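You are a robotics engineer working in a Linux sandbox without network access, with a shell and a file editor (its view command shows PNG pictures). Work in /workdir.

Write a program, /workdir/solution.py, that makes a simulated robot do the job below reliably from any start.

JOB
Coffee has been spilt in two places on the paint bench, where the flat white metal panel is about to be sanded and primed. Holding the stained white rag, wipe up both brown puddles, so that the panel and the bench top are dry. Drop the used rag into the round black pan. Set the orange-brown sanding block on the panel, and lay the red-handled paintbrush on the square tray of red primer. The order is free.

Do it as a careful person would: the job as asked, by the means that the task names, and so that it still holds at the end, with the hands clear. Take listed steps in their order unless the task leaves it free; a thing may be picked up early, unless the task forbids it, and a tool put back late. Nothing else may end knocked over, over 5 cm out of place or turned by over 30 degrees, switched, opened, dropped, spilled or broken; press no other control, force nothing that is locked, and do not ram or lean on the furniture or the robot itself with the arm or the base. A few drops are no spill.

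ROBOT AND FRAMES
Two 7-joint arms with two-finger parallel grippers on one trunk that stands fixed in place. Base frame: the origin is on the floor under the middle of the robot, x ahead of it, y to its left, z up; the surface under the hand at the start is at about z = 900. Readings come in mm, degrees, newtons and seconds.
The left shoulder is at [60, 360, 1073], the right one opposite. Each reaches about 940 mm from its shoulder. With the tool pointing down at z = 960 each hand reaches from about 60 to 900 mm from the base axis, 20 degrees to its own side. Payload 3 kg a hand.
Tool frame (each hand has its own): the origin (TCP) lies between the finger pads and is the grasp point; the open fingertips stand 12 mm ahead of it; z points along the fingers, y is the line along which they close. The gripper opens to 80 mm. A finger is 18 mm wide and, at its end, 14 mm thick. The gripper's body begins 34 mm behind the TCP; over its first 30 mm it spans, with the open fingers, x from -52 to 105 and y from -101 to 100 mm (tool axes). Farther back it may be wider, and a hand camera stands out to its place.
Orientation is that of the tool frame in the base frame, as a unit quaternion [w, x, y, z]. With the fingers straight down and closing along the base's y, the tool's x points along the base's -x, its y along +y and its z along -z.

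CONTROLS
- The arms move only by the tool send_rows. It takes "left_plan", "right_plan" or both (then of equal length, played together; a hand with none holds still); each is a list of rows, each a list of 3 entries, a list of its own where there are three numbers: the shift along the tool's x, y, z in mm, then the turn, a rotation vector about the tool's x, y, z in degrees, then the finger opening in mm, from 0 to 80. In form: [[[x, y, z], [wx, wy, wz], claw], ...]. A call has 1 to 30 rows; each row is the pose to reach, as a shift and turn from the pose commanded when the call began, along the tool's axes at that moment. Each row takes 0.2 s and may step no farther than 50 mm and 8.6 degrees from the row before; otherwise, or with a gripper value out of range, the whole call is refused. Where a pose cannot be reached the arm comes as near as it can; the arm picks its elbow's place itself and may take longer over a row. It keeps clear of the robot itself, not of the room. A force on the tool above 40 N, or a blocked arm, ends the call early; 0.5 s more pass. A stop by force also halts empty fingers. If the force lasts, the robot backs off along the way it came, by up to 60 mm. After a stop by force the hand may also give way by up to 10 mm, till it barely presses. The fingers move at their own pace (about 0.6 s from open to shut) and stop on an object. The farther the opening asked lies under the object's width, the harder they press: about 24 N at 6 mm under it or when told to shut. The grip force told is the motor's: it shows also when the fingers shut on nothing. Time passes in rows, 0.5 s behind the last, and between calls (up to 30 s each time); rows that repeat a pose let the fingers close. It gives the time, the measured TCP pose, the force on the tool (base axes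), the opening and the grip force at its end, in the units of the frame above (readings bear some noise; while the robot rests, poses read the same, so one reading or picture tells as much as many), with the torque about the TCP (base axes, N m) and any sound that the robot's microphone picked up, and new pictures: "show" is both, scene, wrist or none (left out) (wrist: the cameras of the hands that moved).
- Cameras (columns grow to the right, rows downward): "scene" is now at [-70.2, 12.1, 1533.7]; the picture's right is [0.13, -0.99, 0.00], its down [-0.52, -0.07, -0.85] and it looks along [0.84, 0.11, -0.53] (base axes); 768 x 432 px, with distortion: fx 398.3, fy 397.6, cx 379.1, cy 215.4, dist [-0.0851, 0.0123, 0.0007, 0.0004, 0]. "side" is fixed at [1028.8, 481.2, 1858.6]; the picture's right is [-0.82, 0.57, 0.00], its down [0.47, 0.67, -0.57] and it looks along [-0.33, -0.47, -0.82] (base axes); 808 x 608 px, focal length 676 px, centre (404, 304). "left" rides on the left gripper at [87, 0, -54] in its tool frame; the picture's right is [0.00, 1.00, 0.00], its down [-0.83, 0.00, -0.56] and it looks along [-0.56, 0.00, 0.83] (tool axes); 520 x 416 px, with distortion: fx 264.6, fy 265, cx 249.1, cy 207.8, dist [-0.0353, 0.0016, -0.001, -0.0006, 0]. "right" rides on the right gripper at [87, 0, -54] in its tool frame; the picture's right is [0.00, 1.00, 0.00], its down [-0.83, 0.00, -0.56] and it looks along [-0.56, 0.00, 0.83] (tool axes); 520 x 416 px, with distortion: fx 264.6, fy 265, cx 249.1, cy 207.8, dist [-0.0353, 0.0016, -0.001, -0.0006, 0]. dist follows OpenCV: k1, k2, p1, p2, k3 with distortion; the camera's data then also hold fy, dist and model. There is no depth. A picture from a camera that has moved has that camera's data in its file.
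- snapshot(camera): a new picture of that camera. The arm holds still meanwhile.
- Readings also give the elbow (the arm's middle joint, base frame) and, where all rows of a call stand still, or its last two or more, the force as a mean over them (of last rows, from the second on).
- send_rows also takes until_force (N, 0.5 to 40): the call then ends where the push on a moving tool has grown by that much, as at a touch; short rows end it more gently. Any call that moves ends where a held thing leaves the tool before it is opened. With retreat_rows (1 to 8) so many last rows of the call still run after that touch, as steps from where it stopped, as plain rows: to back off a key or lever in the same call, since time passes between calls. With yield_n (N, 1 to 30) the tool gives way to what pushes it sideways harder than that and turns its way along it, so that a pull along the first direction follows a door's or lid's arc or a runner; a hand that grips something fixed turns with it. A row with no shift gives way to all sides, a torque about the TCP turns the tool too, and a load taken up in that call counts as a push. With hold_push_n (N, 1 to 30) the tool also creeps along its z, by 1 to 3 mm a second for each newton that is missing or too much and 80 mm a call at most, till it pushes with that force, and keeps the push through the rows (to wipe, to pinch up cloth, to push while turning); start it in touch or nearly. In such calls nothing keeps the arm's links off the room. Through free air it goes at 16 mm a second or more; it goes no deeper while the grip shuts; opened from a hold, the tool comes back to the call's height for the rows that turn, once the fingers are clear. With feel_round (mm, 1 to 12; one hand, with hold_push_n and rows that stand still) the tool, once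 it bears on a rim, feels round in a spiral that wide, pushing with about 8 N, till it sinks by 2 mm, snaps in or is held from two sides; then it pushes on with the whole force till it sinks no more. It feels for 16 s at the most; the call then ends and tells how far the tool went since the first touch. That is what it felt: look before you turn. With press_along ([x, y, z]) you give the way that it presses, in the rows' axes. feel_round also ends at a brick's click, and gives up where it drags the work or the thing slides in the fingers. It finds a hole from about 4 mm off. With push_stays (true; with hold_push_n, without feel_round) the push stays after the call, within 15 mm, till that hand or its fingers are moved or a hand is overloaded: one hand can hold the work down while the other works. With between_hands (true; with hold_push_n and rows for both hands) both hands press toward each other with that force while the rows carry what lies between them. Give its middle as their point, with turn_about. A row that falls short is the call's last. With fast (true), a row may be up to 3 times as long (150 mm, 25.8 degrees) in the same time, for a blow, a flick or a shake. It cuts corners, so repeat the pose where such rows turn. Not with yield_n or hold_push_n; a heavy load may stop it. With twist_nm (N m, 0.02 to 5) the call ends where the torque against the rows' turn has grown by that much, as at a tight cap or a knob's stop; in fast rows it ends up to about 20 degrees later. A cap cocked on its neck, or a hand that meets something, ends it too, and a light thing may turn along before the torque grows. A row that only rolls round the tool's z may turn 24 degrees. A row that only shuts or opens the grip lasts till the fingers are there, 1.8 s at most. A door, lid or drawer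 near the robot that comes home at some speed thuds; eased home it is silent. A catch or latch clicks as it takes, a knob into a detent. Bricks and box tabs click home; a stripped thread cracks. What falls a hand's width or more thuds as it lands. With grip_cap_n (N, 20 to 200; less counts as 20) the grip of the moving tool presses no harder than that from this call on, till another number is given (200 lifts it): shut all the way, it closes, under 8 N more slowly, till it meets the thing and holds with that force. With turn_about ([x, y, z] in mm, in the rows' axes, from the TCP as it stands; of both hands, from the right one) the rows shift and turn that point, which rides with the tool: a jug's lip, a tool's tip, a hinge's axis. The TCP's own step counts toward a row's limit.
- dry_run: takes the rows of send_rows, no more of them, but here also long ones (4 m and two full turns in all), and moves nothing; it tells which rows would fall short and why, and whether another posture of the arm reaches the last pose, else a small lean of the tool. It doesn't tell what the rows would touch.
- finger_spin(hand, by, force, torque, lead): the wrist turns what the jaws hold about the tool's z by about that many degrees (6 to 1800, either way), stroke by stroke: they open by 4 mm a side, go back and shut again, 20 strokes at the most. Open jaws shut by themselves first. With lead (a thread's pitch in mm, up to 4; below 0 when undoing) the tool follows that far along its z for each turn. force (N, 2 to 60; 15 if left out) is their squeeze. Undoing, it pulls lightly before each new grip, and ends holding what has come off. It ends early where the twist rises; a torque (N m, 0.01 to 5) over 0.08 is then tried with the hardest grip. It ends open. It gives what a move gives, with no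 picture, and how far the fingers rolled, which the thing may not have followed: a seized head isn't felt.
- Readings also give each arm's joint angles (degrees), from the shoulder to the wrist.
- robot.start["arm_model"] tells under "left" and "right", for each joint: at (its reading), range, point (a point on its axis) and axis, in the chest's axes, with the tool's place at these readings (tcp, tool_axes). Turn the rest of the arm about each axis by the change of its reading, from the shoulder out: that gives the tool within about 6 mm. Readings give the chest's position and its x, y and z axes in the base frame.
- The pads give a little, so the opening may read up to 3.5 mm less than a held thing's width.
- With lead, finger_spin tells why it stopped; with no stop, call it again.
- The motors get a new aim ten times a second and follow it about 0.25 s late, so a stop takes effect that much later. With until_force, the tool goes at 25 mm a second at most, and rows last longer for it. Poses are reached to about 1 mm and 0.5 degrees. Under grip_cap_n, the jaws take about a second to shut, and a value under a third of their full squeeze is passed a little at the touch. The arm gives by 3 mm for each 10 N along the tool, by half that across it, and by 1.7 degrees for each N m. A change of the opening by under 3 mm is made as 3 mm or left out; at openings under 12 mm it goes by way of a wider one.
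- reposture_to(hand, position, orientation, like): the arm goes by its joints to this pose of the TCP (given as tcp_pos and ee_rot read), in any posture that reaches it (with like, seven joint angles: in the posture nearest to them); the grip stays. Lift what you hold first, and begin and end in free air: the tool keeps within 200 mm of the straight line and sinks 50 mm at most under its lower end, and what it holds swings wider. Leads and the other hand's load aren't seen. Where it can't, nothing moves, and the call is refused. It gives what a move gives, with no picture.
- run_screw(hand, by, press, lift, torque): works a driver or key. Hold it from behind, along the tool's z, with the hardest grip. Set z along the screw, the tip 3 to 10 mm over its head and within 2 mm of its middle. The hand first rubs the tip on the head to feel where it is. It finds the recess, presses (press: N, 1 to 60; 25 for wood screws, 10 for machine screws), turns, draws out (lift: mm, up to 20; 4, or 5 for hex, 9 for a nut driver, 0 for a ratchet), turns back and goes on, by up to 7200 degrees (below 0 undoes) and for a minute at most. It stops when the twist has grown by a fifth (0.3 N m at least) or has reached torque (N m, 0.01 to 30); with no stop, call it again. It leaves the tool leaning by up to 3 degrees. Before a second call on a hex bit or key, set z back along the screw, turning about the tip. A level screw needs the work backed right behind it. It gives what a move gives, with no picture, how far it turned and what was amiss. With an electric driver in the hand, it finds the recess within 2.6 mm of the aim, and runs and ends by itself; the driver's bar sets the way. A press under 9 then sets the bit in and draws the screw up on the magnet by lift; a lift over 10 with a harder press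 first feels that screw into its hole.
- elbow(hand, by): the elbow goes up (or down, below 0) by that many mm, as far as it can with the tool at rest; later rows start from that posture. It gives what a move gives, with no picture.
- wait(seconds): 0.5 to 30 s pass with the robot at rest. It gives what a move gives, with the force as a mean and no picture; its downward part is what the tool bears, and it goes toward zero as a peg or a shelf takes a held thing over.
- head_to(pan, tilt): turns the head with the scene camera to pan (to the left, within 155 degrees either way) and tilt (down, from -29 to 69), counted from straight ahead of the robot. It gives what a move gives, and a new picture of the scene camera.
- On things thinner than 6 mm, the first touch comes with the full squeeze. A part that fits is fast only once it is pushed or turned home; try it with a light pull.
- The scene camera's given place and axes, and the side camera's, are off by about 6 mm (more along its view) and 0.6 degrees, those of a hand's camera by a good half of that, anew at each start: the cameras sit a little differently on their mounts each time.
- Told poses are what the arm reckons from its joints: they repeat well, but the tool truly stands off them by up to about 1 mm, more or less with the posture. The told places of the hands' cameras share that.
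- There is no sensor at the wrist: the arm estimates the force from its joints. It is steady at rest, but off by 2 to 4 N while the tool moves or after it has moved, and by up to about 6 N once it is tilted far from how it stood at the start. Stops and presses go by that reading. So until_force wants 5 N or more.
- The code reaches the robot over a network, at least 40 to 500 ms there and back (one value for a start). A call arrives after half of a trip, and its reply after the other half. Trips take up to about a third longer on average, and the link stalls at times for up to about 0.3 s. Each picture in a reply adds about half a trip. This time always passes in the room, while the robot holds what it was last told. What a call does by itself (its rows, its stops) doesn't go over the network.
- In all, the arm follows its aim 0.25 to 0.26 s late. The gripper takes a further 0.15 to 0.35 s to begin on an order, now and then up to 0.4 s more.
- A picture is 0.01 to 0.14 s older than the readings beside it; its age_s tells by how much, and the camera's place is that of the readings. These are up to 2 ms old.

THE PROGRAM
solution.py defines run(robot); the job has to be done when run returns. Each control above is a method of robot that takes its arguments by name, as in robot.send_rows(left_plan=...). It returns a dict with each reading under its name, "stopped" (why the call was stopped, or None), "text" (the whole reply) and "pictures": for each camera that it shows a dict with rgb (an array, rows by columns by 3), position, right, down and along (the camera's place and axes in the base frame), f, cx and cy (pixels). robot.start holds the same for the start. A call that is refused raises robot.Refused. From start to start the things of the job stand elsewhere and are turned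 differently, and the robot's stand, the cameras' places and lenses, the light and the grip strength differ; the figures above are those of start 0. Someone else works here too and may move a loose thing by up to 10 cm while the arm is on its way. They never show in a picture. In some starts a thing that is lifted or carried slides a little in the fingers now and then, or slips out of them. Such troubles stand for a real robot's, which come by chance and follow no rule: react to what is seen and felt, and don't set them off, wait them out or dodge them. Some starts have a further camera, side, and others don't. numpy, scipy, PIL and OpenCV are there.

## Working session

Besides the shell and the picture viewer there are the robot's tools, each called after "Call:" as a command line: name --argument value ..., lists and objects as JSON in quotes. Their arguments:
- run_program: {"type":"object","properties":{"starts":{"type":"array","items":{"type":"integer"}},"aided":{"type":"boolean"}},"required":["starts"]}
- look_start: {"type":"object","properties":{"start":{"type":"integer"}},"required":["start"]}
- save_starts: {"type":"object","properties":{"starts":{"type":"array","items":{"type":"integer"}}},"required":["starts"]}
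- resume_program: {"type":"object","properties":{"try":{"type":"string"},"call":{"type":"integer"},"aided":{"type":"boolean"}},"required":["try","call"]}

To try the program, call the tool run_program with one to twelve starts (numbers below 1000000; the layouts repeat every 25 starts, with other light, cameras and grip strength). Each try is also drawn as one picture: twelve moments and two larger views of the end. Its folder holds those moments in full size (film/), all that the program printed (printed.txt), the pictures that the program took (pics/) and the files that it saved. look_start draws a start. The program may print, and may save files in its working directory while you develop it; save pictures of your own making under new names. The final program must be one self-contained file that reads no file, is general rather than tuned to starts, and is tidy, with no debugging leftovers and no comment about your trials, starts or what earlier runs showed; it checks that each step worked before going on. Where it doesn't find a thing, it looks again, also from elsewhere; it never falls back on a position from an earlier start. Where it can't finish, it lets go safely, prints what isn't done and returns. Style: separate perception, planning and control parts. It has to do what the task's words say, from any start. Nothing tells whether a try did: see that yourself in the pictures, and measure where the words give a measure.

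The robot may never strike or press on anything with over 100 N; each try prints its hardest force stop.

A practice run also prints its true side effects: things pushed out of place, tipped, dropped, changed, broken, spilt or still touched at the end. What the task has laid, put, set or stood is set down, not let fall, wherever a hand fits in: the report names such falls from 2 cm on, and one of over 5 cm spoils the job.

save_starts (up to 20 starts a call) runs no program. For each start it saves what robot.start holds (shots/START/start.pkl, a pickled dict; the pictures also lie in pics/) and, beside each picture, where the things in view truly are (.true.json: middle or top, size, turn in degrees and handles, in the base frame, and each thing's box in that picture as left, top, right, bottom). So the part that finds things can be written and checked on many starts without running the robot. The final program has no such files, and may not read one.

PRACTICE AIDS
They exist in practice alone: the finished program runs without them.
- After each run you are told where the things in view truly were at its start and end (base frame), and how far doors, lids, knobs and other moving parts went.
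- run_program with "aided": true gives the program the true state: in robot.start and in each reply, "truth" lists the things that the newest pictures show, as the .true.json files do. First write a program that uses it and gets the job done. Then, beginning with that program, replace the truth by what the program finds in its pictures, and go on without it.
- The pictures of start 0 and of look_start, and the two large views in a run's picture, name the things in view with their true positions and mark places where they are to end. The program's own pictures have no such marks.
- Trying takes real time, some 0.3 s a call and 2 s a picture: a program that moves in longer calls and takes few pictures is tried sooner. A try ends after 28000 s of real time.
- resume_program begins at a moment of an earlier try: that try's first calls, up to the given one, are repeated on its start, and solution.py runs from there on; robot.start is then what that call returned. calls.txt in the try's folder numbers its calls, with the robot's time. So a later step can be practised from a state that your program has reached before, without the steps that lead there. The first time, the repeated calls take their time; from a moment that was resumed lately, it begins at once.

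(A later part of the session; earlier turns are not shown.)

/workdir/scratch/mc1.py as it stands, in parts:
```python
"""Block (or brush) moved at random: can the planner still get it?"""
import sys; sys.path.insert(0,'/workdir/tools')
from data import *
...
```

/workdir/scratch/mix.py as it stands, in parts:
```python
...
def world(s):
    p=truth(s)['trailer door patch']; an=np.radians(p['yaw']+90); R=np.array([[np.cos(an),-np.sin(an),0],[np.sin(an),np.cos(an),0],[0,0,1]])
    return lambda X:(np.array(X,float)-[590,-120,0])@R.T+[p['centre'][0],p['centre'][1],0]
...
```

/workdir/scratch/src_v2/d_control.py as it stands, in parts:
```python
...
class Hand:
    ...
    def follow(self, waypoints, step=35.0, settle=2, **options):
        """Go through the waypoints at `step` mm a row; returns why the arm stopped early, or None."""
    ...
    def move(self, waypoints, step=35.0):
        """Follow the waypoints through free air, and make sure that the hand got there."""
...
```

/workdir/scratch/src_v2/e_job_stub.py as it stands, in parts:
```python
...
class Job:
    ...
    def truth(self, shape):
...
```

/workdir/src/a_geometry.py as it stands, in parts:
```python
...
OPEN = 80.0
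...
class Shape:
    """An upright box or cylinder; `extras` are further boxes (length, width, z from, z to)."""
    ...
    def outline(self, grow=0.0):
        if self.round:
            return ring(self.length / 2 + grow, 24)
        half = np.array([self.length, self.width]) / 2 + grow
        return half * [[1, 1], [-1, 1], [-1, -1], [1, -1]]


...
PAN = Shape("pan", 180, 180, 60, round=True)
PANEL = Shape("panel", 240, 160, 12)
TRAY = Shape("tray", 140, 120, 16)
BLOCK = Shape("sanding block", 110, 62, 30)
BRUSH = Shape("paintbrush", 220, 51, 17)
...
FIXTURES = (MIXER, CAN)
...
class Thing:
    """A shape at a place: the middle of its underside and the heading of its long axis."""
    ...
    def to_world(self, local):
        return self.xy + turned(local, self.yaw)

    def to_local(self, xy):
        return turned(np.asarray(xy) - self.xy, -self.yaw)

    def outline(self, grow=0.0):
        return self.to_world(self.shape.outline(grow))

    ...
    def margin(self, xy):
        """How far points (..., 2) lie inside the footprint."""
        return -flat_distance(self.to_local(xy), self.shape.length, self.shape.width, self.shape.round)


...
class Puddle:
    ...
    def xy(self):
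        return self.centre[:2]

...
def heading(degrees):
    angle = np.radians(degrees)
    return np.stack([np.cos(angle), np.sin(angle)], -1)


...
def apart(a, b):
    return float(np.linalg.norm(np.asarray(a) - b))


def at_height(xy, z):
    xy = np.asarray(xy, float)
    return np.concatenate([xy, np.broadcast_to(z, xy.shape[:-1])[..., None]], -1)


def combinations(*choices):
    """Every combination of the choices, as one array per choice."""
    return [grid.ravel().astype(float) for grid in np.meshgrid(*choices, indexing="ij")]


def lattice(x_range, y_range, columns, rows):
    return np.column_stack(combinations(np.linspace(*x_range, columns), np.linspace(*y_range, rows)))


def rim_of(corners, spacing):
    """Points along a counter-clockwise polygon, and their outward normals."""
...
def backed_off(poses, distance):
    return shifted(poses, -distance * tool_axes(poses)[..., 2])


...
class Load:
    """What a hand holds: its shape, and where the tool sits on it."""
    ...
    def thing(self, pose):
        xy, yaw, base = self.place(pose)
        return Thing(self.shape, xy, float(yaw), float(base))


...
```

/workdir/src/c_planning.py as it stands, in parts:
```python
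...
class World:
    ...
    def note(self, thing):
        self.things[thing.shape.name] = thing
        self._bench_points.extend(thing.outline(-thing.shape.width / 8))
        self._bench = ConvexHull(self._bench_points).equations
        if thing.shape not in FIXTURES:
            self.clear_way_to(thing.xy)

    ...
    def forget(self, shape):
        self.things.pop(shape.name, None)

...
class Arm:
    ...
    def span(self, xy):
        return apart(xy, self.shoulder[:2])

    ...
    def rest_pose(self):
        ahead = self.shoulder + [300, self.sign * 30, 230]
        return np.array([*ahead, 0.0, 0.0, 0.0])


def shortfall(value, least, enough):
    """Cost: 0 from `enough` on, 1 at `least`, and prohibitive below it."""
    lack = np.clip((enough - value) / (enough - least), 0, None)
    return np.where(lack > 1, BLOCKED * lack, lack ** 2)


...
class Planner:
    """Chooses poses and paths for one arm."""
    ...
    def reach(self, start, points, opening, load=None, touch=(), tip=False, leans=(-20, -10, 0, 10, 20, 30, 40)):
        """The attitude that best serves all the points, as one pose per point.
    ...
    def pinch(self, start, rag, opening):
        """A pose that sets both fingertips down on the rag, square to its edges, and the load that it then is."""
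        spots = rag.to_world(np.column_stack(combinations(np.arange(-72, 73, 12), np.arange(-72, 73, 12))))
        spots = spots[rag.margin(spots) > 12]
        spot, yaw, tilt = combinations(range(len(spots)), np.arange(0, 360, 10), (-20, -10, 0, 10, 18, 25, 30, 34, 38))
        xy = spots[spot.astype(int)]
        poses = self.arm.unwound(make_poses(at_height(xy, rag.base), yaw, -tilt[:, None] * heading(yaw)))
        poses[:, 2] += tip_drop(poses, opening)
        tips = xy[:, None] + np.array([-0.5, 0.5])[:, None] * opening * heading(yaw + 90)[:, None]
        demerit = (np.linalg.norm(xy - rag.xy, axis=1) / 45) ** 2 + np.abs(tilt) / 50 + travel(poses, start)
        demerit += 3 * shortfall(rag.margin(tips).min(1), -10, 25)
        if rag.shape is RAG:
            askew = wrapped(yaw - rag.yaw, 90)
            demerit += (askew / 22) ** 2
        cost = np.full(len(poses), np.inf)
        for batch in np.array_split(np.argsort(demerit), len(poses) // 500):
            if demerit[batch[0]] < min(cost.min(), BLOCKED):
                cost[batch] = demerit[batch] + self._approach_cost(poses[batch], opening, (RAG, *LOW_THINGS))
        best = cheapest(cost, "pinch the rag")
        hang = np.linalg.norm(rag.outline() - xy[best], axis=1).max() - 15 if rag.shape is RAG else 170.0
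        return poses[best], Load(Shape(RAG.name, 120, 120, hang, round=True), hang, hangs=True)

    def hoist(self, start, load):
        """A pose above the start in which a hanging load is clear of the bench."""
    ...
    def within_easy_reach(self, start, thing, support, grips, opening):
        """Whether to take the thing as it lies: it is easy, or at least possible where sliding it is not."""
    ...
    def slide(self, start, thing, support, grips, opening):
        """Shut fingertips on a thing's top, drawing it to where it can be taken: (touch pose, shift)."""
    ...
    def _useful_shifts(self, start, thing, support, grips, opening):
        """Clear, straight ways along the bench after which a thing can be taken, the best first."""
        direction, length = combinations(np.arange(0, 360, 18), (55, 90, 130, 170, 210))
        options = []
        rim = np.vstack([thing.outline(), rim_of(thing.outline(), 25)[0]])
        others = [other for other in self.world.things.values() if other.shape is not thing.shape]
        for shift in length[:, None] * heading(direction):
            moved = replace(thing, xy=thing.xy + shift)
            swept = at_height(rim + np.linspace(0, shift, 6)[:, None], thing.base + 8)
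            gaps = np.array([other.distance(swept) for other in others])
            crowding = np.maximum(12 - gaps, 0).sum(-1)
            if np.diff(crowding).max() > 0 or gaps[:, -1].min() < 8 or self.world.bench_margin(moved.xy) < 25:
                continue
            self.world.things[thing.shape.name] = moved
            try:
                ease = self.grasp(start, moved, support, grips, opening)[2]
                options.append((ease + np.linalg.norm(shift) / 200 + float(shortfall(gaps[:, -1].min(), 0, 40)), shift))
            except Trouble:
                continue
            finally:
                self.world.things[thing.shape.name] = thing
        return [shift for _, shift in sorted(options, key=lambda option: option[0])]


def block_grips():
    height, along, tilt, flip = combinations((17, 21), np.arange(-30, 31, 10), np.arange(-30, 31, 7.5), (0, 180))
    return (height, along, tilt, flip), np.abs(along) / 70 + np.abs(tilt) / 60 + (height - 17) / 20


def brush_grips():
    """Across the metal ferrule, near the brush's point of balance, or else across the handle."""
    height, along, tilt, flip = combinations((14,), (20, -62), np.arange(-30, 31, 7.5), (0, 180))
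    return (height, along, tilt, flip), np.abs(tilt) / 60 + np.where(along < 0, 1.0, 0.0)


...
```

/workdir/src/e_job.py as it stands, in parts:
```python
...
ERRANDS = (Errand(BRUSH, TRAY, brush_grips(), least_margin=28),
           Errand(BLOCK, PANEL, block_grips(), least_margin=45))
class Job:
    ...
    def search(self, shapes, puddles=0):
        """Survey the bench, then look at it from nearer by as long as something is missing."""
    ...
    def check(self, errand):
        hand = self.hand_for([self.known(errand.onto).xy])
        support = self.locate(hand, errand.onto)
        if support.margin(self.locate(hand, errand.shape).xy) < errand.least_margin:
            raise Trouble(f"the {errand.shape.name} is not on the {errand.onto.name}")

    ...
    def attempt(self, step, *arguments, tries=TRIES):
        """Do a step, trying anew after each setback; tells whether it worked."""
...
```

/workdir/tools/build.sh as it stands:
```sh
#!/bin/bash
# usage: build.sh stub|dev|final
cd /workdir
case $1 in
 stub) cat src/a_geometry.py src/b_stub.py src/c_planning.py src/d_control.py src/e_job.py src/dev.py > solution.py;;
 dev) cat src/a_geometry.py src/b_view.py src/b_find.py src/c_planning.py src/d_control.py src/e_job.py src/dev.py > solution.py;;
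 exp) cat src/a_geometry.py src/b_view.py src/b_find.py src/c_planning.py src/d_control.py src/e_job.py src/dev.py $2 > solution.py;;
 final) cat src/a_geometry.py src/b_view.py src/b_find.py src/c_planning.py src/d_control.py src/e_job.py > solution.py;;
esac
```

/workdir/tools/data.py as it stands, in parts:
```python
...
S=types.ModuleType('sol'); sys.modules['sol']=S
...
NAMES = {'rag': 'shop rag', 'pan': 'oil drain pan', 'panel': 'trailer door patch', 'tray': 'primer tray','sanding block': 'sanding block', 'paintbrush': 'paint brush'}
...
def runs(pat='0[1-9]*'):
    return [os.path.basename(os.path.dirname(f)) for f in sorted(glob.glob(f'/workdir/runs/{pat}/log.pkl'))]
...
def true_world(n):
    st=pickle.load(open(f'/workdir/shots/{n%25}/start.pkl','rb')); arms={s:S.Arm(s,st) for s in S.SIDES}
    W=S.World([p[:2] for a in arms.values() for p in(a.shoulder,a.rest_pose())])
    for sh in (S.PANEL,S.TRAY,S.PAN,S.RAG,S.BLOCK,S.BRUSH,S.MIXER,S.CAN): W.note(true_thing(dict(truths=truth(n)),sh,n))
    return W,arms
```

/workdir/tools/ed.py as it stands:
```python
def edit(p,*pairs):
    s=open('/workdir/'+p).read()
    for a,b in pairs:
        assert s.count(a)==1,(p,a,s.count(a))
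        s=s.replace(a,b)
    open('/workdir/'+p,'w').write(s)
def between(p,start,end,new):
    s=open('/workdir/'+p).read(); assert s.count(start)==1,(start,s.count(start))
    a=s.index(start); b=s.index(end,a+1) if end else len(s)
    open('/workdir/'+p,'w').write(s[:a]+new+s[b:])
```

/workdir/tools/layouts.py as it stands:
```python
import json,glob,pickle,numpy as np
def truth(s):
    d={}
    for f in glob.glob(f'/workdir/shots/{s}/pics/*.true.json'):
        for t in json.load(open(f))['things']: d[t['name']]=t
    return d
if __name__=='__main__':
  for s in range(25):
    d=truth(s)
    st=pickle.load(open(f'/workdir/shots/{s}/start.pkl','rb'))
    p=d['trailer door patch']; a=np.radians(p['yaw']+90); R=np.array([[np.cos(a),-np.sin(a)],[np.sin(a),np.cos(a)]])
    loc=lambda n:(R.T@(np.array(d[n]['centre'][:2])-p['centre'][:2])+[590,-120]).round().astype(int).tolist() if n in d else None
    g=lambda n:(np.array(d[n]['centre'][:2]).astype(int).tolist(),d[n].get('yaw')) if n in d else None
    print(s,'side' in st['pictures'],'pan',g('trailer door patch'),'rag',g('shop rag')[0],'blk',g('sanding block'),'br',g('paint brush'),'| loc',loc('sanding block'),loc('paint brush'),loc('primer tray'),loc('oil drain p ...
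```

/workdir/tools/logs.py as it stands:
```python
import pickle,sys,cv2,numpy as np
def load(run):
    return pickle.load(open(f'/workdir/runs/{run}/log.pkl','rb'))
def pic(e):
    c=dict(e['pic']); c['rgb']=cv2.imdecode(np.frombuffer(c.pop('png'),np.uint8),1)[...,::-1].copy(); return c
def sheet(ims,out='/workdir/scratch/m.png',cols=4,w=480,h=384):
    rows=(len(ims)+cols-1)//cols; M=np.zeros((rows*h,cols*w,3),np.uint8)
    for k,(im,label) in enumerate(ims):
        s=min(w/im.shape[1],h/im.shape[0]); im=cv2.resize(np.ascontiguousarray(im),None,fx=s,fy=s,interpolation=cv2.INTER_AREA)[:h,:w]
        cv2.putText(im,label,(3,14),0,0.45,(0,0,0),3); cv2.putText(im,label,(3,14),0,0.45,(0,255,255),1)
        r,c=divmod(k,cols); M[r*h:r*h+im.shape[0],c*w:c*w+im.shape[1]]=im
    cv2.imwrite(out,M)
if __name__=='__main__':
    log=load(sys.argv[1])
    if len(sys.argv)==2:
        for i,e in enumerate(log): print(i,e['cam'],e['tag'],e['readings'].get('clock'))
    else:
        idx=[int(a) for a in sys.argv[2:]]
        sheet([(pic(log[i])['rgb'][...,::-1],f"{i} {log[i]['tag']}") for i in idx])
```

```bash
cd /workdir && export OMP_NUM_THREADS=1 && sed -i 's/(55, 90, 130, 170, 210))/(55, 90, 130, 170, 210, 250))/' src/c_planning.py && grep -h "\[moved\]" runs/*/printed.txt | cut -c1-170 | head -50; cat > scratch/mc2.py <<'EOF'
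"""Rag, tray, panel or pan moved at random: is there still a plan?"""
import sys; sys.path.insert(0,'/workdir/tools')
from data import *
from dataclasses import replace
import copy
which=sys.argv[1]; N=int(sys.argv[2])
shape={'rag':S.RAG,'tray':S.TRAY,'panel':S.PANEL,'pan':S.PAN}[which]
bare=S.Shape('m',248,248,260)
out=[]
for n in range(25):
    rng=np.random.default_rng(n)
    W,arms=true_world(n); b=W[shape]; k=0
    while k<N:
        t=replace(b,xy=b.xy+rng.uniform(50,100)*S.heading(rng.uniform(0,360)))
        rim=S.rim_of(t.outline(),10)[0]
        others=[replace(o,shape=bare) if o.shape is S.MIXER else o for o in W.things.values() if o.shape is not shape]
        if max(o.margin(rim).max() for o in others)>-4: continue
        k+=1
        W2=copy.deepcopy(W); W2.things=dict(W.things); W2.note(t)
        a=arms['right' if which in('rag','pan') else 'left']; P=S.Planner(a,W2); start=a.rest_pose()
        try:
            if which=='rag':
                pose,load=P.pinch(start,t,60); P.hoist(pose,load); r='ok' if S.apart(pose[:2],t.xy)<50 else 'edge'
            elif which=='pan':
                load=S.Load(S.Shape('rag',120,120,130,round=True),130,hangs=True); W2.forget(S.RAG)
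                P.reach(start,S.at_height([t.xy]*2,t.top+np.array([5,180])),70,load,(S.PAN,)); r='ok'
            else:
                sh,g=(S.BRUSH,S.brush_grips()) if which=='tray' else (S.BLOCK,S.block_grips())
                if which=='panel': W2.forget(S.BRUSH)
                if P.within_easy_reach(start,W2[sh],t,g,80): r='ok'
                else: P.slide(start,W2[sh],t,g,80); r='slide'
        except S.Trouble as e:
            r='FAIL'; print(n,t.xy.round(),round(t.yaw),'span',round(a.span(t.xy)),e,flush=True)
        out.append(r)
print(which,{r:out.count(r) for r in set(out)})
EOF
(timeout 520 sh -c "python3 scratch/mc2.py rag 8; python3 scratch/mc2.py pan 6; python3 scratch/mc1.py brush 6 0; python3 scratch/mc1.py brush 6 1" > scratch/o0.txt 2>&1 &) ; timeout 520 sh -c "python3 scratch/mc2.py tray 8; python3 scratch/mc2.py panel 3" > scratch/o1.txt 2>&1; sleep 20; cat scratch/o0.txt scratch/o1.txt
```

```text
  [moved] None put/pick_up/locate:sanding block sanding block [952. 426. 915.] [847. 349. 915.]
  [moved] None put/pick_up/locate:sanding block sanding block [511. 898. 915.] [466. 866. 915.]
  [moved] None put/pick_up/locate:sanding block sanding block [961. 261. 915.] [824. 360. 915.]
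  [moved] None put/pick_up/locate:sanding block sanding block [961. 425. 915.] [857. 350. 915.]
  [moved] None put/pick_up/locate:tray sanding block [857. 350. 915.] [582.  46. 927.]
  [moved] None put/pick_up/locate:sanding block sanding block [945. 386. 915.] [818. 387. 915.]
  [moved] None put/pick_up/locate:panel sanding block [818. 387. 915.] [575.  97. 927.]
  [moved] None put/pick_up/locate:sanding block sanding block [914. 396. 915.] [871. 364. 915.]
  [moved] None put/pick_up/locate:sanding block sanding block [733. 458. 915.] [679. 458. 915.]
  [moved] None put/pick_up/locate:sanding block sanding block [946. 501. 915.] [870. 396. 915.]
  [moved] None put/pick_up/locate:sanding block sanding block [911. 240. 915.] [836. 345. 915.]
  [moved] None put/pick_up/locate:sanding block sanding block [960. 434. 915.] [800. 381. 915.]
  [moved] None put/pick_up/locate:tray sanding block [511. 898. 915.] [500. 994. 915.]
  [moved] None put/pick_up/locate:sanding block sanding block [500. 994. 915.] [455. 962. 915.]
  [moved] None put/pick_up/locate:sanding block sanding block [739. 537. 915.] [666. 484. 915.]
  [moved] None put/pick_up/locate:tray sanding block [666. 484. 915.] [649. 354. 915.]
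  [moved] None put/pick_up/locate:panel sanding block [649. 354. 915.] [578. 337. 915.]
  [moved] None  shop rag [ 721. -369.  901.] [ 715. -302.  917.]
  [moved] None  shop rag [ 715. -302.  917.] [ 739. -158.  910.]
  [moved] None  shop rag [ 739. -158.  910.] [551.   1. 919.]
  [moved] None  shop rag [770. 249. 901.] [722. 288. 922.]
  [moved] None  shop rag [722. 288. 922.] [642. 336. 909.]
  [moved] None  shop rag [642. 336. 909.] [397. 379. 924.]
  [moved] None  shop rag [ 970. -251.  901.] [ 953. -206.  918.]
  [moved] None  shop rag [ 953. -206.  918.] [819. -29. 916.]
  [moved] None  shop rag [819. -29. 916.] [ 601. -112.  924.]
  [moved] None  shop rag [ 601. -112.  924.] [514.  18. 914.]
  [moved] None  shop rag [514.  18. 914.] [ 702. -116.  911.]
  [moved] None  shop rag [ 702. -116.  911.] [740. 123. 922.]
  [moved] None  shop rag [740. 123. 922.] [870. -60. 917.]
  [moved] None  shop rag [870. -60. 917.] [ 831. -229.  935.]
  [moved] None  shop rag [ 685. -333.  901.] [ 691. -252.  921.]
  [moved] None  shop rag [ 691. -252.  921.] [748. -13. 923.]
  [moved] None  shop rag [748. -13. 923.] [506.  22. 930.]
  [moved] None  shop rag [506.  22. 930.] [559. 194. 914.]
  [moved] None  shop rag [559. 194. 914.] [586. -39. 920.]
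  [moved] None  shop rag [586. -39. 920.] [781. 142. 927.]
  [moved] None  shop rag [781. 142. 927.] [ 731. -124.  911.]
  [moved] None  shop rag [ 731. -124.  911.] [ 607. -205.  931.]
  [moved] None  shop rag [ 756. -333.  901.] [ 749. -272.  923.]
  [moved] None  shop rag [ 749. -272.  923.] [772. -28. 917.]
  [moved] None  shop rag [772. -28. 917.] [574.  14. 924.]
  [moved] None  shop rag [574.  15. 924.] [627. 184. 913.]
  [moved] None  shop rag [627. 184. 913.] [640. -61. 914.]
  [moved] None  trailer door patch [580.  28. 906.] [584.  46. 906.]
  [moved] None  shop rag [640. -61. 914.] [ 818. -108.  914.]
  [moved] None  trailer door patch [584.  46. 906.] [594.  21. 906.]
  [moved] None  shop rag [ 818. -108.  914.] [ 667. -246.  936.]
  [moved] None put/pick_up/locate:panel paint brush [487. 281. 908.] [510. 230. 908.]
  [moved] None put/pick_up/locate:tray paint brush [510. 230. 908.] [601. 212. 908.]
0 [1047. -298.] -79 span 989 no way to pinch the rag
0 [1041. -282.] -79 span 984 no way to pinch the rag
0 [1061. -249.] -79 span 1007 no way to pinch the rag
0 [1061. -232.] -79 span 1009 no way to pinch the rag
1 [1042. -274.] -79 span 986 no way to pinch the rag
1 [1046. -238.] -79 span 994 no way to pinch the rag
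1 [1044. -260.] -79 span 989 no way to pinch the rag
7 [784. 337.] -79 span 1004 no way to pinch the rag
7 [758. 313.] -79 span 970 no way to pinch the rag
7 [802. 300.] -79 span 994 no way to pinch the rag
10 [1024. -177.] -79 span 981 no way to pinch the rag
10 [1020. -194.] -79 span 974 no way to pinch the rag
10 [1039. -270.] -79 span 983 no way to pinch the rag
10 [1053. -288.] -79 span 996 no way to pinch the rag
22 [1043. -257.] -79 span 988 no way to pinch the rag
22 [1046. -226.] -79 span 995 no way to pinch the rag
22 [1027. -208.] -79 span 978 no way to pinch the rag
23 [1067. -243.] -79 span 1013 no way to pinch the rag
rag {'ok': 168, 'FAIL': 18, 'edge': 14}
pan {'ok': 150}
{'take': 77, 'slide': 1}
{'take': 71, 'slide': 1}
tray {'slide': 2, 'ok': 198}
panel {'ok': 27, 'slide': 48}
```

```bash
cd /workdir && export OMP_NUM_THREADS=1 && cat > scratch/ev17.py <<'EOF'
"""Where the rag was just before its first pinch, against where the layout has it; same for the supports."""
import sys; sys.path.insert(0,'/workdir/tools')
from data import *
cnt=0
for run in runs('0[12][0-9]*'):
    try: log=load(run)
    except Exception: continue
    n=int(run.split('start')[1]); T=truth(n%25)
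    first=[e for e in log if 'take_rag' in e['tag'] and 'rag' in e['world'] and not e['world']['rag']['shape']['round']]
    if not first: continue
    cnt+=1
    k=next((i for i,e in enumerate(log) if any((e.get('loads') or {}).values())),len(log))
    pre=[e for e in log[:k] if 'take_rag' in e['tag'] and 'rag' in e['world']]
    if not pre: continue
    d=max(S.apart(e['world']['rag']['xy'],T['shop rag']['centre'][:2]) for e in pre[-2:])
    if d>30: print(run,'rag',round(d),[e['world']['rag']['xy'].round() for e in pre],T['shop rag']['centre'])
    last=log[-1]['world']
    for nm in('pan','tray','panel'):
        if nm in last and S.apart(last[nm]['xy'],T[NAMES[nm]]['centre'][:2])>35: print(run,nm,last[nm]['xy'].round(),T[NAMES[nm]]['centre'])
print(cnt)
EOF
python3 scratch/ev17.py
```

```text
013_start53 rag 407 [array([ 719., -372.]), array([ 721., -369.]), array([ 738., -291.]), array([ 715., -302.]), array([ 747., -171.]), array([ 739., -158.]), array([557.,  -7.]), array([551.,   1.]), array([551.,   1.]), array([551.,   1.]), array([551.,   1.])] [721.0, -369.0, 901.0]
013_start82 rag 395 [array([789., 273.]), array([770., 249.]), array([725., 300.]), array([722., 288.]), array([645., 390.]), array([642., 336.]), array([642., 336.]), array([396., 370.]), array([397., 379.]), array([397., 379.]), array([397., 379.]), array([397., 379.])] [770.0, 249.0, 901.0]
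014_start51 rag 216 [array([ 992., -251.]), array([ 992., -251.]), array([ 970., -251.]), array([ 935., -205.]), array([ 935., -205.]), array([ 953., -206.]), array([797., -23.]), array([819., -29.]), array([ 606., -131.]), array([ 606., -131.]), array([ 601., -112.]), array([528.,  20.]), array([514.,  18.]), array([ 696., -123.]), array([ 696., -123.]), array([ 702., -116.]), array([729., 108.]), array([740., 123.]), array([868., -64.]), array([870., -60.])] [970.0, -251.0, 901.0]
014_start54 rag 237 [array([ 689., -337.]), array([ 689., -337.]), array([ 685., -333.]), array([ 699., -253.]), array([ 699., -253.]), array([ 691., -252.]), array([728., -26.]), array([748., -13.]), array([515.,  30.]), array([506.,  22.]), array([565., 193.]), array([559., 194.]), array([586., -26.]), array([586., -26.]), array([586., -39.]), array([771., 114.]), array([781., 142.]), array([ 749., -104.]), array([ 731., -124.])] [685.0, -333.0, 901.0]
014_start62 rag 233 [array([ 765., -336.]), array([ 765., -336.]), array([ 756., -333.]), array([ 759., -275.]), array([ 759., -275.]), array([ 749., -272.]), array([790., -49.]), array([772., -28.]), array([577.,   8.]), array([577.,   8.]), array([574.,  15.]), array([628., 171.]), array([627., 184.]), array([648., -48.]), array([648., -48.]), array([640., -61.]), array([ 810., -127.]), array([ 818., -108.])] [756.0, -333.0, 901.0]
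015_start51 rag 47 [array([ 987., -247.]), array([ 987., -247.]), array([ 966., -240.]), array([ 969., -240.]), array([ 924., -238.]), array([ 924., -238.]), array([ 932., -232.]), array([ 936., -219.])] [970.0, -251.0, 901.0]
015_start56 rag 37 [array([ 723., -299.]), array([ 723., -299.]), array([ 726., -291.]), array([ 726., -287.]), array([ 726., -287.]), array([ 726., -287.]), array([ 728., -270.]), array([ 733., -263.])] [721.0, -298.0, 901.0]
016_start51 rag 55 [array([ 987., -247.]), array([ 987., -247.]), array([ 966., -241.]), array([ 968., -240.]), array([ 922., -238.]), array([ 922., -238.]), array([ 917., -236.]), array([ 935., -215.])] [970.0, -251.0, 901.0]
016_start55 rag 62 [array([ 762., -265.]), array([ 762., -265.]), array([ 763., -256.]), array([ 767., -257.]), array([ 767., -258.]), array([ 767., -258.]), array([ 762., -245.]), array([ 760., -240.]), array([ 760., -239.]), array([ 760., -239.]), array([ 781., -224.]), array([ 791., -216.]), array([ 791., -216.]), array([ 792., -219.]), array([ 799., -219.])] [756.0, -263.0, 901.0]
024_start1007 rag 37 [array([769., 254.]), array([769., 254.]), array([771., 254.]), array([770., 254.]), array([769., 254.]), array([769., 254.]), array([767., 272.]), array([766., 285.])] [770.0, 249.0, 901.0]
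024_start1019 rag 67 [array([ 724., -376.]), array([ 724., -376.]), array([ 728., -365.]), array([ 729., -366.]), array([ 730., -366.]), array([ 730., -366.]), array([ 759., -357.]), array([ 786., -350.])] [721.0, -369.0, 901.0]
59
```

```bash
cd /workdir && export OMP_NUM_THREADS=1 && PYTHONPATH=tools python3 - <<'EOF'
from ed import *
edit('src/c_planning.py',
('''        spots = rag.to_world(np.column_stack(combinations(np.arange(-72, 73, 12), np.arange(-72, 73, 12))))
        spots = spots[rag.margin(spots) > 12]
        spot, yaw, tilt = combinations(range(len(spots)), np.arange(0, 360, 10), (-20, -10, 0, 10, 18, 25, 30, 34, 38))
''','''        spots = rag.to_world(lattice((-79, 79), (-79, 79), 15, 15))
        spots = spots[rag.margin(spots) > 8]
        tilts = -20, -10, 0, 10, 18, 25, 30, 34, 38, 46
        spot, yaw, tilt = combinations(range(len(spots)), np.arange(0, 360, 10), tilts)
'''),
('''        demerit += 3 * shortfall(rag.margin(tips).min(1), -10, 25)
''','''        demerit += 3 * shortfall(rag.margin(tips).min(1), -10, 25) + np.where(tilt > 40, 3.0, 0.0)
'''))
EOF
cat > scratch/p17.py <<'EOF'
import sys; sys.path.insert(0,'/workdir/tools')
from data import *
import time
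for n in range(25):
    W,arms=true_world(n); a=arms['right']; P=S.Planner(a,W); t0=time.time()
    pose,load=P.pinch(a.rest_pose(),W[S.RAG],60)
    print(n,W[S.RAG].to_local(pose[:2]).round(),pose[3:].round(),round(load.height),round(time.time()-t0,2))
EOF
python3 scratch/p17.py > scratch/new.txt; cp src/c_planning.py scratch/c_new.py; cp scratch/src_v2/c_planning.py src/c_planning.py; python3 scratch/p17.py > scratch/old.txt; cp scratch/c_new.py src/c_planning.py; paste scratch/old.txt scratch/new.txt | column -t -s$'\t'; python3 scratch/mc2.py rag 8; tools/build.sh dev; grep -n "snap" runs/027_start216/calls.txt | sed -n 28,36p
```

```text
0 [1047. -298.] -79 span 989 no way to pinch the rag
0 [1041. -282.] -79 span 984 no way to pinch the rag
0 [1061. -249.] -79 span 1007 no way to pinch the rag
0 [1061. -232.] -79 span 1009 no way to pinch the rag
1 [1042. -274.] -79 span 986 no way to pinch the rag
1 [1046. -238.] -79 span 994 no way to pinch the rag
1 [1044. -260.] -79 span 989 no way to pinch the rag
7 [784. 337.] -79 span 1004 no way to pinch the rag
7 [758. 313.] -79 span 970 no way to pinch the rag
7 [802. 300.] -79 span 994 no way to pinch the rag
10 [1039. -270.] -79 span 983 no way to pinch the rag
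10 [1053. -288.] -79 span 996 no way to pinch the rag
22 [1043. -257.] -79 span 988 no way to pinch the rag
22 [1046. -226.] -79 span 995 no way to pinch the rag
23 [1067. -243.] -79 span 1013 no way to pinch the rag
rag {'edge': 17, 'ok': 168, 'FAIL': 15}
104:104 277.0 s snapshot
107:107 283.6 s snapshot
110:110 288.9 s snapshot
112:112 292.7 s snapshot
115:115 301.0 s snapshot
118:118 308.9 s snapshot
120:120 314.6 s snapshot
124:124 322.8 s snapshot
126:126 325.6 s snapshotbash: column: command not found
```

```bash
cd /workdir && export OMP_NUM_THREADS=1 && PYTHONPATH=tools python3 - <<'EOF'
from ed import *
edit('src/c_planning.py',
('''        spots = rag.to_world(lattice((-79, 79), (-79, 79), 15, 15))
        spots = spots[rag.margin(spots) > 8]
        tilts = -20, -10, 0, 10, 18, 25, 30, 34, 38, 46
        spot, yaw, tilt = combinations(range(len(spots)), np.arange(0, 360, 10), tilts)
''','''        spots = rag.to_world(lattice((-72, 72), (-72, 72), 13, 13))
        spots = spots[rag.margin(spots) > 12]
        spot, yaw, tilt = combinations(range(len(spots)), np.arange(0, 360, 10), (-20, -10, 0, 10, 18, 25, 30, 34, 38))
'''),
('''        demerit += 3 * shortfall(rag.margin(tips).min(1), -10, 25) + np.where(tilt > 40, 3.0, 0.0)
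''','''        demerit += 3 * shortfall(rag.margin(tips).min(1), -10, 25)
'''))
EOF
python3 scratch/p17.py | cut -d' ' -f1-30 | sed 's/ [0-9.]*$//' > scratch/new.txt; sed 's/ [0-9.]*$//' scratch/old.txt | diff - scratch/new.txt && echo "pinch plans unchanged"; tools/build.sh dev
```

```text
pinch plans unchanged
```

Call:
run_program --starts '[216]'

```text
start 216: the program ran to its end; ended at 355 s after 142 calls; force stops 0; side effects: none; picture: runs/028_start216/film.png
truly, at the start (base frame, mm): shop rag middle [721.0, -298.0, 901.0], its own corners [[698.0, -175.0, 901.0], [599.0, -320.0, 901.0], [743.0, -417.0, 903.0], [843.0, -278.0, 901.0]], 100% lying open; oil drain pan middle [537.0, -198.0, 930.0], turned 45.0 degrees; sanding block middle [951.0, 317.0, 915.0], turned 179.0 degrees; trailer door patch middle [544.0, 64.0, 906.0], turned -135.0 degrees; paint brush middle [708.0, 286.0, 908.0], turned 106.0 degrees; primer tray middle [841.0, 191.0, 908.0], turned 45.0 degrees
truly, at the end (base frame, mm): shop rag middle [534.0, -210.0, 924.0], its own corners [[505.0, -232.0, 906.0], [510.0, -221.0, 905.0], [546.0, -182.0, 905.0], [526.0, -165.0, 905.0]], 29% lying open; oil drain pan middle [537.0, -198.0, 930.0], turned 45.0 degrees; sanding block middle [541.0, 63.0, 927.0], turned -134.0 degrees; trailer door patch middle [544.0, 64.0, 906.0], turned -135.0 degrees; paint brush middle [841.0, 190.0, 923.0], turned -149.0 degrees; primer tray middle [841.0, 191.0, 908.0], turned 45.0 degrees
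truly, parts that move: spray gun trigger turns from 0 (shut) to 22 (open) degrees: -0 at the start, -0 to -0 on the way, -0 at the end; paint mixer lid turns from 0 (shut) to 100 (open) degrees: -0 at the start, -0 to -0 on the way, -0 at the end; paint mixer timer dial turns from 0 (shut) to 180 (open) degrees: 0 at the start, 0 to 0 on the way, 0 at the end
UNDONE [] 355.2
```

```bash
cd /workdir && python3 tools/logs.py 028_start216 | tail -22; python3 - <<'EOF'
import sys; sys.path.insert(0,'/workdir/tools')
from logs import load
for i,e in enumerate(load('028_start216')):
    b=e['world'].get('sanding block')
    if b and 'block' in e['tag']: print(i,e['tag'],b['xy'].round())
EOF
cat src/exp8.py src/exp9.py; sed -n 100,120p runs/027_start216/calls.txt
```

```text
28 left run_errands/put/pick_up/approach:paintbrush/hover:paintbrush 226.5
29 left run_errands/put/pick_up/approach:paintbrush 231.9
30 left run_errands/put 241.9
31 scene run_errands/put 241.9
32 left run_errands/put/check/locate:tray 251.2
33 left run_errands/put/check/locate:paintbrush 252.8
34 left run_errands/put/pick_up/locate:panel 257.9
35 left run_errands/put/pick_up/measure_obstacles 261.5
36 left run_errands/put/pick_up/locate:sanding block 267.4
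37 left run_errands/put/pick_up/draw_nearer/approach:sanding block/hover:sanding block 275.2
38 left run_errands/put/pick_up/draw_nearer/approach:sanding block 282.0
39 left run_errands/put/pick_up/locate:sanding block 294.0
40 left run_errands/put/pick_up/approach:sanding block/hover:sanding block 296.8
41 left run_errands/put/pick_up/approach:sanding block 302.1
42 left run_errands/put 311.7
43 scene run_errands/put 311.7
44 left run_errands/put/check/locate:panel 322.0
45 left run_errands/put/check/locate:sanding block 324.6
46 left run_errands/check/locate:tray 329.5
47 left run_errands/check/locate:paintbrush 332.8
48 left run_errands/check/locate:panel 338.6
49 left run_errands/check/locate:sanding block 343.4
36 run_errands/put/pick_up/locate:sanding block [944. 317.]
37 run_errands/put/pick_up/draw_nearer/approach:sanding block/hover:sanding block [952. 317.]
38 run_errands/put/pick_up/draw_nearer/approach:sanding block [952. 317.]
39 run_errands/put/pick_up/locate:sanding block [865. 344.]
40 run_errands/put/pick_up/approach:sanding block/hover:sanding block [867. 345.]
41 run_errands/put/pick_up/approach:sanding block [867. 344.]
45 run_errands/put/check/locate:sanding block [542.  63.]
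49 run_errands/check/locate:sanding block [542.  62.]


def run(robot):
    np.set_printoptions(suppress=True, precision=1)
    job = Job(robot)
    hook(job)
    for t in (Thing(PAN, np.array([534., -197.])), Thing(PANEL, np.array([544., 64.]), 45.), Thing(TRAY, np.array([841., 191.]), 45.), Thing(RAG, np.array([721., -298.]))):
        job.world.note(t)
    job.world.forget(RAG)
    job.rag = HEAP
    hand = job.hands[1]
    hand.asked = 0.0
    hand.take(Load(Shape(RAG.name, 120, 120, 170., round=True), 170., hangs=True))
    job.locate = lambda hand, shape: job.world[shape]
    try:
        job.drop_rag(hand)
        print(job.rag_is_binned())
    finally:
        job.dump()


def meddle(job):
    def work():
        job.begin()
        for k in range(3):
            try:
                hand = job.hand_with_rag([p.xy for p in job.world.puddles] + [job.known(PAN).xy])
                print('HELD after', k, 'losses; width', hand.width, hand.pose)
                return
            except Trouble as t:
                print('Setback', t)
                job.recover()
    job.work = work
100 263.4 s snapshot
101 269.2 s send_rows
102 269.3 s snapshot
103 276.9 s send_rows
104 277.0 s snapshot
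105 280.4 s send_rows
106 283.5 s send_rows
107 283.6 s snapshot
108 285.7 s send_rows
109 288.8 s send_rows
110 288.9 s snapshot
111 292.6 s send_rows
112 292.7 s snapshot
113 297.1 s send_rows
114 300.9 s send_rows
115 301.0 s snapshot
116 307.6 s send_rows
117 308.8 s send_rows
118 308.9 s snapshot
119 314.5 s send_rows
120 314.6 s snapshot
```

```bash
cd /workdir && cat > src/exp10.py <<'EOF'


def meddle(job):
    def work():
        for hand in job.hands:
            hand.asked = OPEN
            hand.follow(backed_off(hand.pose, 60 * (hand.pose[2] < 1100)))
            hand.move(hand.arm.rest_pose())
        job.search([PANEL, TRAY, PAN, BLOCK, *FIXTURES])
        job.world.note(Thing(BRUSH, job.world[TRAY].xy, -149.0, job.world[TRAY].top))
        job.check(ERRANDS[0])
        return [errand.shape.name for errand in ERRANDS[1:] if not job.attempt(job.put, errand)]
    job.work = work
EOF
tools/build.sh exp src/exp10.py
```

```text
(no output)
```

Call:
resume_program --try "027_start216" --call 115

```text
start 216: the program ran to its end; ended at 415 s after 52 calls; force stops 0; side effects: none; picture: runs/029_start216/film.png
truly, at the start (base frame, mm): shop rag middle [721.0, -298.0, 901.0], its own corners [[698.0, -175.0, 901.0], [599.0, -320.0, 901.0], [743.0, -417.0, 903.0], [843.0, -278.0, 901.0]], 100% lying open; oil drain pan middle [537.0, -198.0, 930.0], turned 45.0 degrees; sanding block middle [951.0, 317.0, 915.0], turned 179.0 degrees; trailer door patch middle [544.0, 64.0, 906.0], turned -135.0 degrees; paint brush middle [708.0, 286.0, 908.0], turned 106.0 degrees; primer tray middle [841.0, 191.0, 908.0], turned 45.0 degrees
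truly, at the end (base frame, mm): shop rag middle [531.0, -203.0, 923.0], its own corners [[495.0, -224.0, 905.0], [516.0, -230.0, 905.0], [563.0, -221.0, 905.0], [552.0, -195.0, 916.0]], 28% lying open; oil drain pan middle [537.0, -198.0, 930.0], turned 45.0 degrees; sanding block middle [545.0, 62.0, 927.0], turned -135.0 degrees; trailer door patch middle [544.0, 64.0, 906.0], turned -135.0 degrees; paint brush middle [842.0, 191.0, 923.0], turned -149.0 degrees; primer tray middle [841.0, 191.0, 908.0], turned 45.0 degrees
truly, parts that move: spray gun trigger turns from 0 (shut) to 22 (open) degrees: -0 at the start, -0 to -0 on the way, -0 at the end; paint mixer lid turns from 0 (shut) to 100 (open) degrees: -0 at the start, -0 to -0 on the way, -0 at the end; paint mixer timer dial turns from 0 (shut) to 180 (open) degrees: 0 at the start, 0 to 0 on the way, 0 at the end; paint bench disc drawer slides from 0 (shut) to 359 (open) mm: 0 at the start, 0 to 0 on the way, 0 at the end; paint bench buckle drawer slides from 0 (shut) to 359 (open) mm: 0 at the start, 0 to 0 on the way, 0 at the end
UNDONE [] 415.2
```

```bash
cd /workdir && python3 - <<'EOF'
import sys; sys.path.insert(0,'/workdir/tools')
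from logs import *
log=load('029_start216'); ims=[]
for i,e in enumerate(log):
    b=e['world'].get('sanding block')
    if b and 'block' in e['tag']:
        print(i,e['tag'],b['xy'].round(),e['readings']['left_tcp_pos']); ims.append((pic(e)['rgb'][...,::-1],f"{i} {e['tag'][-40:]}"))
sheet(ims[:8])
EOF
```

```text
10 put/pick_up/locate:sanding block [999. 336.] [886.4, 350.6, 1125.6]
11 put/pick_up/draw_nearer/approach:sanding block/hover:sanding block [1012.  342.] [897.6, 320.7, 1009.8]
12 put/pick_up/draw_nearer/approach:sanding block [1014.  342.] [961.5, 339.6, 954.3]
13 put/pick_up/locate:sanding block [881. 340.] [815.0, 344.5, 1068.9]
14 put/pick_up/approach:sanding block/hover:sanding block [891. 342.] [865.5, 342.6, 1013.4]
15 put/pick_up/approach:sanding block [892. 342.] [892.0, 342.1, 917.1]
19 put/check/locate:sanding block [545.  63.] [523.5, 80.4, 1093.6]
```

View /workdir/scratch/m.png

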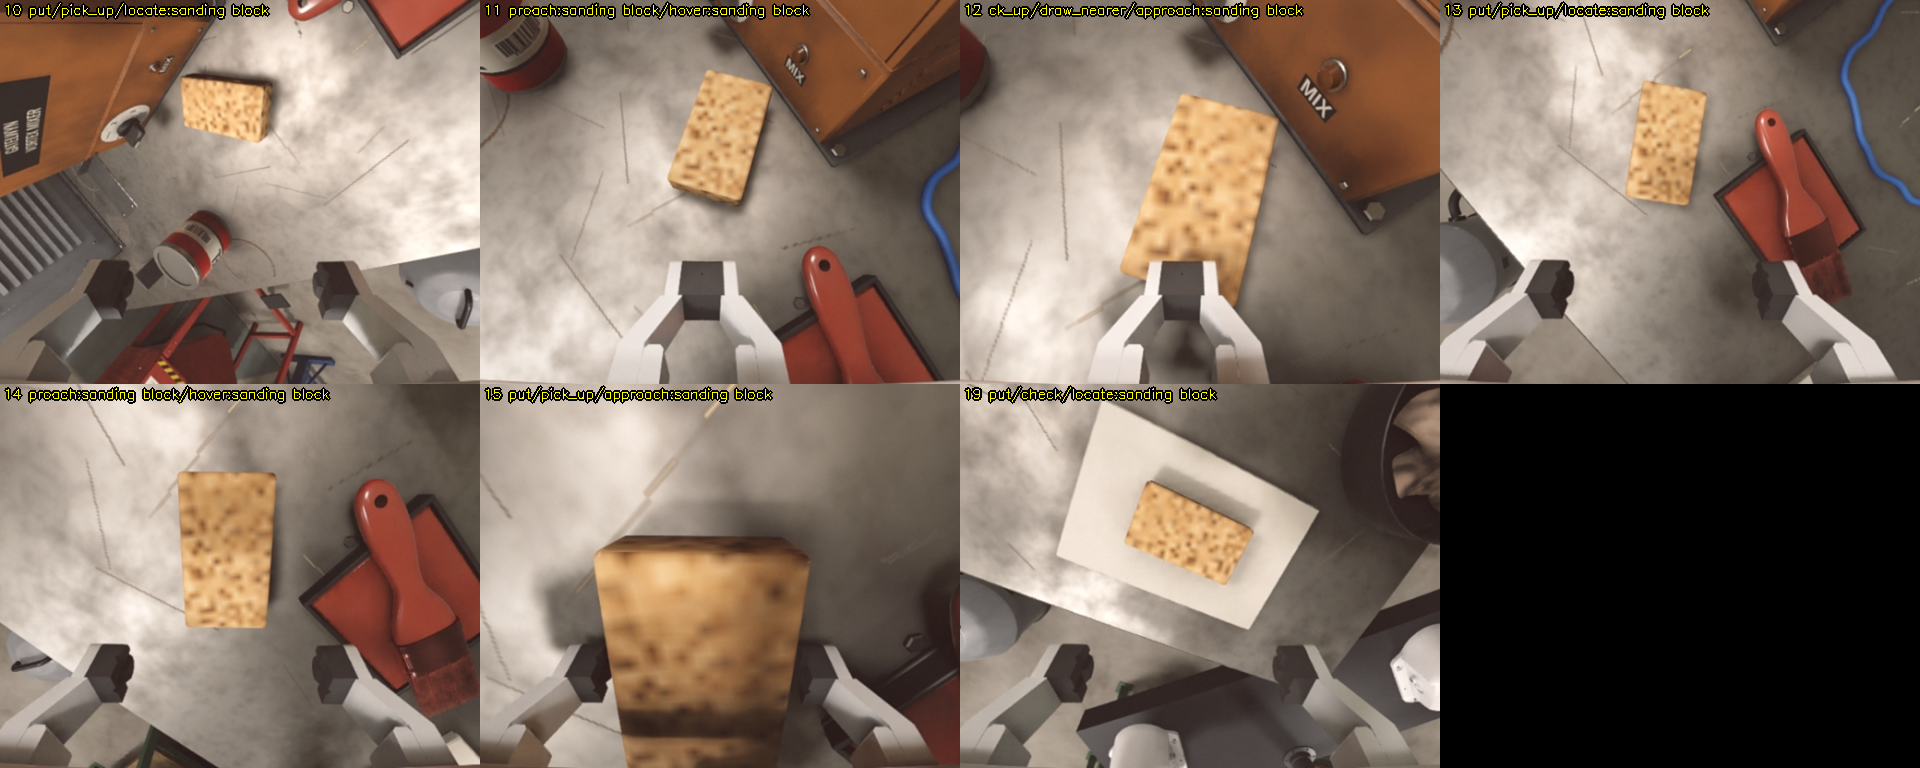

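```bash
cd /workdir && cat src/exp10.py > src/exp11.py && cat >> src/exp11.py <<'EOF'
    plain = Planner._touches

    def touches(self, start, thing):
        poses, cost, demerit = plain(self, start, thing)
        local = thing.to_local(poses[:, :2])
        inward = thing.to_local(self.arm.shoulder[:2])[1]
        keep = local[:, 1] * np.sign(inward) > 10
        print('touches', len(poses), keep.sum())
        return poses[keep], cost[keep], demerit[keep]
    Planner._touches = touches
EOF
sed -i 's/-149.0/0.0/' src/exp11.py; tools/build.sh exp src/exp11.py; sed -n 80,112p runs/027_start217/calls.txt | tr '\n' ';'; ls runs/027_start217/pics/*scene.png | xargs -n1 basename | tr '\n' ' '
```

```text
80 221.7 s send_rows;81 221.8 s snapshot;82 224.1 s send_rows;83 225.9 s send_rows;84 230.3 s send_rows;85 230.4 s snapshot;86 230.6 s snapshot;87 233.3 s send_rows;88 235.1 s send_rows;89 237.1 s send_rows;90 238.6 s send_rows;91 238.7 s snapshot;92 240.3 s send_rows;93 240.4 s snapshot;94 247.0 s send_rows;95 247.1 s snapshot;96 251.3 s send_rows;97 251.4 s snapshot;98 255.8 s send_rows;99 255.9 s snapshot;100 258.7 s send_rows;101 261.9 s send_rows;102 262.0 s snapshot;103 263.2 s send_rows;104 264.7 s send_rows;105 265.9 s send_rows;106 271.3 s send_rows;107 272.9 s send_rows;108 274.1 s send_rows;109 276.4 s send_rows;110 276.5 s snapshot;111 281.9 s send_rows;112 282.0 s snapshot;000_scene.png 004_scene.png 005_scene.png 006_scene.png 075_scene.png 076_scene.png 077_scene.png 111_scene.png 149_scene.png 
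```

Call:
resume_program --try "027_start217" --call 95

```text
start 217: the program ran to its end; ended at 333 s after 39 calls; force stops 0; side effects: none; picture: runs/030_start217/film.png
truly, at the start (base frame, mm): shop rag middle [756.0, -263.0, 901.0], its own corners [[734.0, -139.0, 901.0], [634.0, -285.0, 901.0], [779.0, -381.0, 903.0], [878.0, -243.0, 901.0]], 100% lying open; oil drain pan middle [601.0, -140.0, 930.0], turned 136.0 degrees; sanding block middle [960.0, 434.0, 915.0], turned 90.0 degrees; trailer door patch middle [580.0, 99.0, 906.0], turned -135.0 degrees; paint brush middle [808.0, 439.0, 908.0], turned 43.0 degrees; primer tray middle [877.0, 226.0, 908.0], turned 45.0 degrees
truly, at the end (base frame, mm): shop rag middle [603.0, -150.0, 925.0], its own corners [[593.0, -159.0, 905.0], [656.0, -156.0, 905.0], [600.0, -88.0, 905.0], [563.0, -190.0, 905.0]], 27% lying open; oil drain pan middle [601.0, -140.0, 930.0], turned 136.0 degrees; sanding block middle [960.0, 434.0, 915.0], turned 90.0 degrees; trailer door patch middle [580.0, 99.0, 906.0], turned -135.0 degrees; paint brush middle [872.0, 227.0, 923.0], turned 0.0 degrees; primer tray middle [877.0, 226.0, 908.0], turned 45.0 degrees; sealed enamel can middle [1089.0, 608.0, 950.0], turned -135.0 degrees; paint mixer timer dial middle [1179.0, 419.0, 955.0], turned to 0.0 degrees (shut 0.0, open 180.0); paint mixer lid middle [1229.0, 298.0, 1157.0], turned to -0.0 degrees (shut 0.0, open 100.0); paint bench disc drawer middle [1133.0, 564.0, 778.0], slid to 0.0 (shut 0.0, open 359.0); spray gun middle [1075.0, 28.0, 999.0], turned -135.0 degrees; spray gun hose middle [1043.0, 44.0, 906.0]
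truly, parts that move: spray gun trigger turns from 0 (shut) to 22 (open) degrees: -0 at the start, -0 to -0 on the way, -0 at the end; paint mixer lid turns from 0 (shut) to 100 (open) degrees: -0 at the start, -0 to -0 on the way, -0 at the end; paint mixer timer dial turns from 0 (shut) to 180 (open) degrees: 0 at the start, 0 to 0 on the way, 0 at the end; paint bench disc drawer slides from 0 (shut) to 359 (open) mm: 0 at the start, 0 to 0 on the way, 0 at the end; paint bench buckle drawer slides from 0 (shut) to 359 (open) mm: 0 at the start, 0 to 0 on the way, 0 at the end
touches 158 41
Setback: no way to draw the sanding block nearer
touches 158 41
Setback: no way to draw the sanding block nearer
touches 159 41
Setback: no way to draw the sanding block nearer
touches 158 41
Setback: no way to draw the sanding block nearer
UNDONE ['sanding block'] 333.2
```

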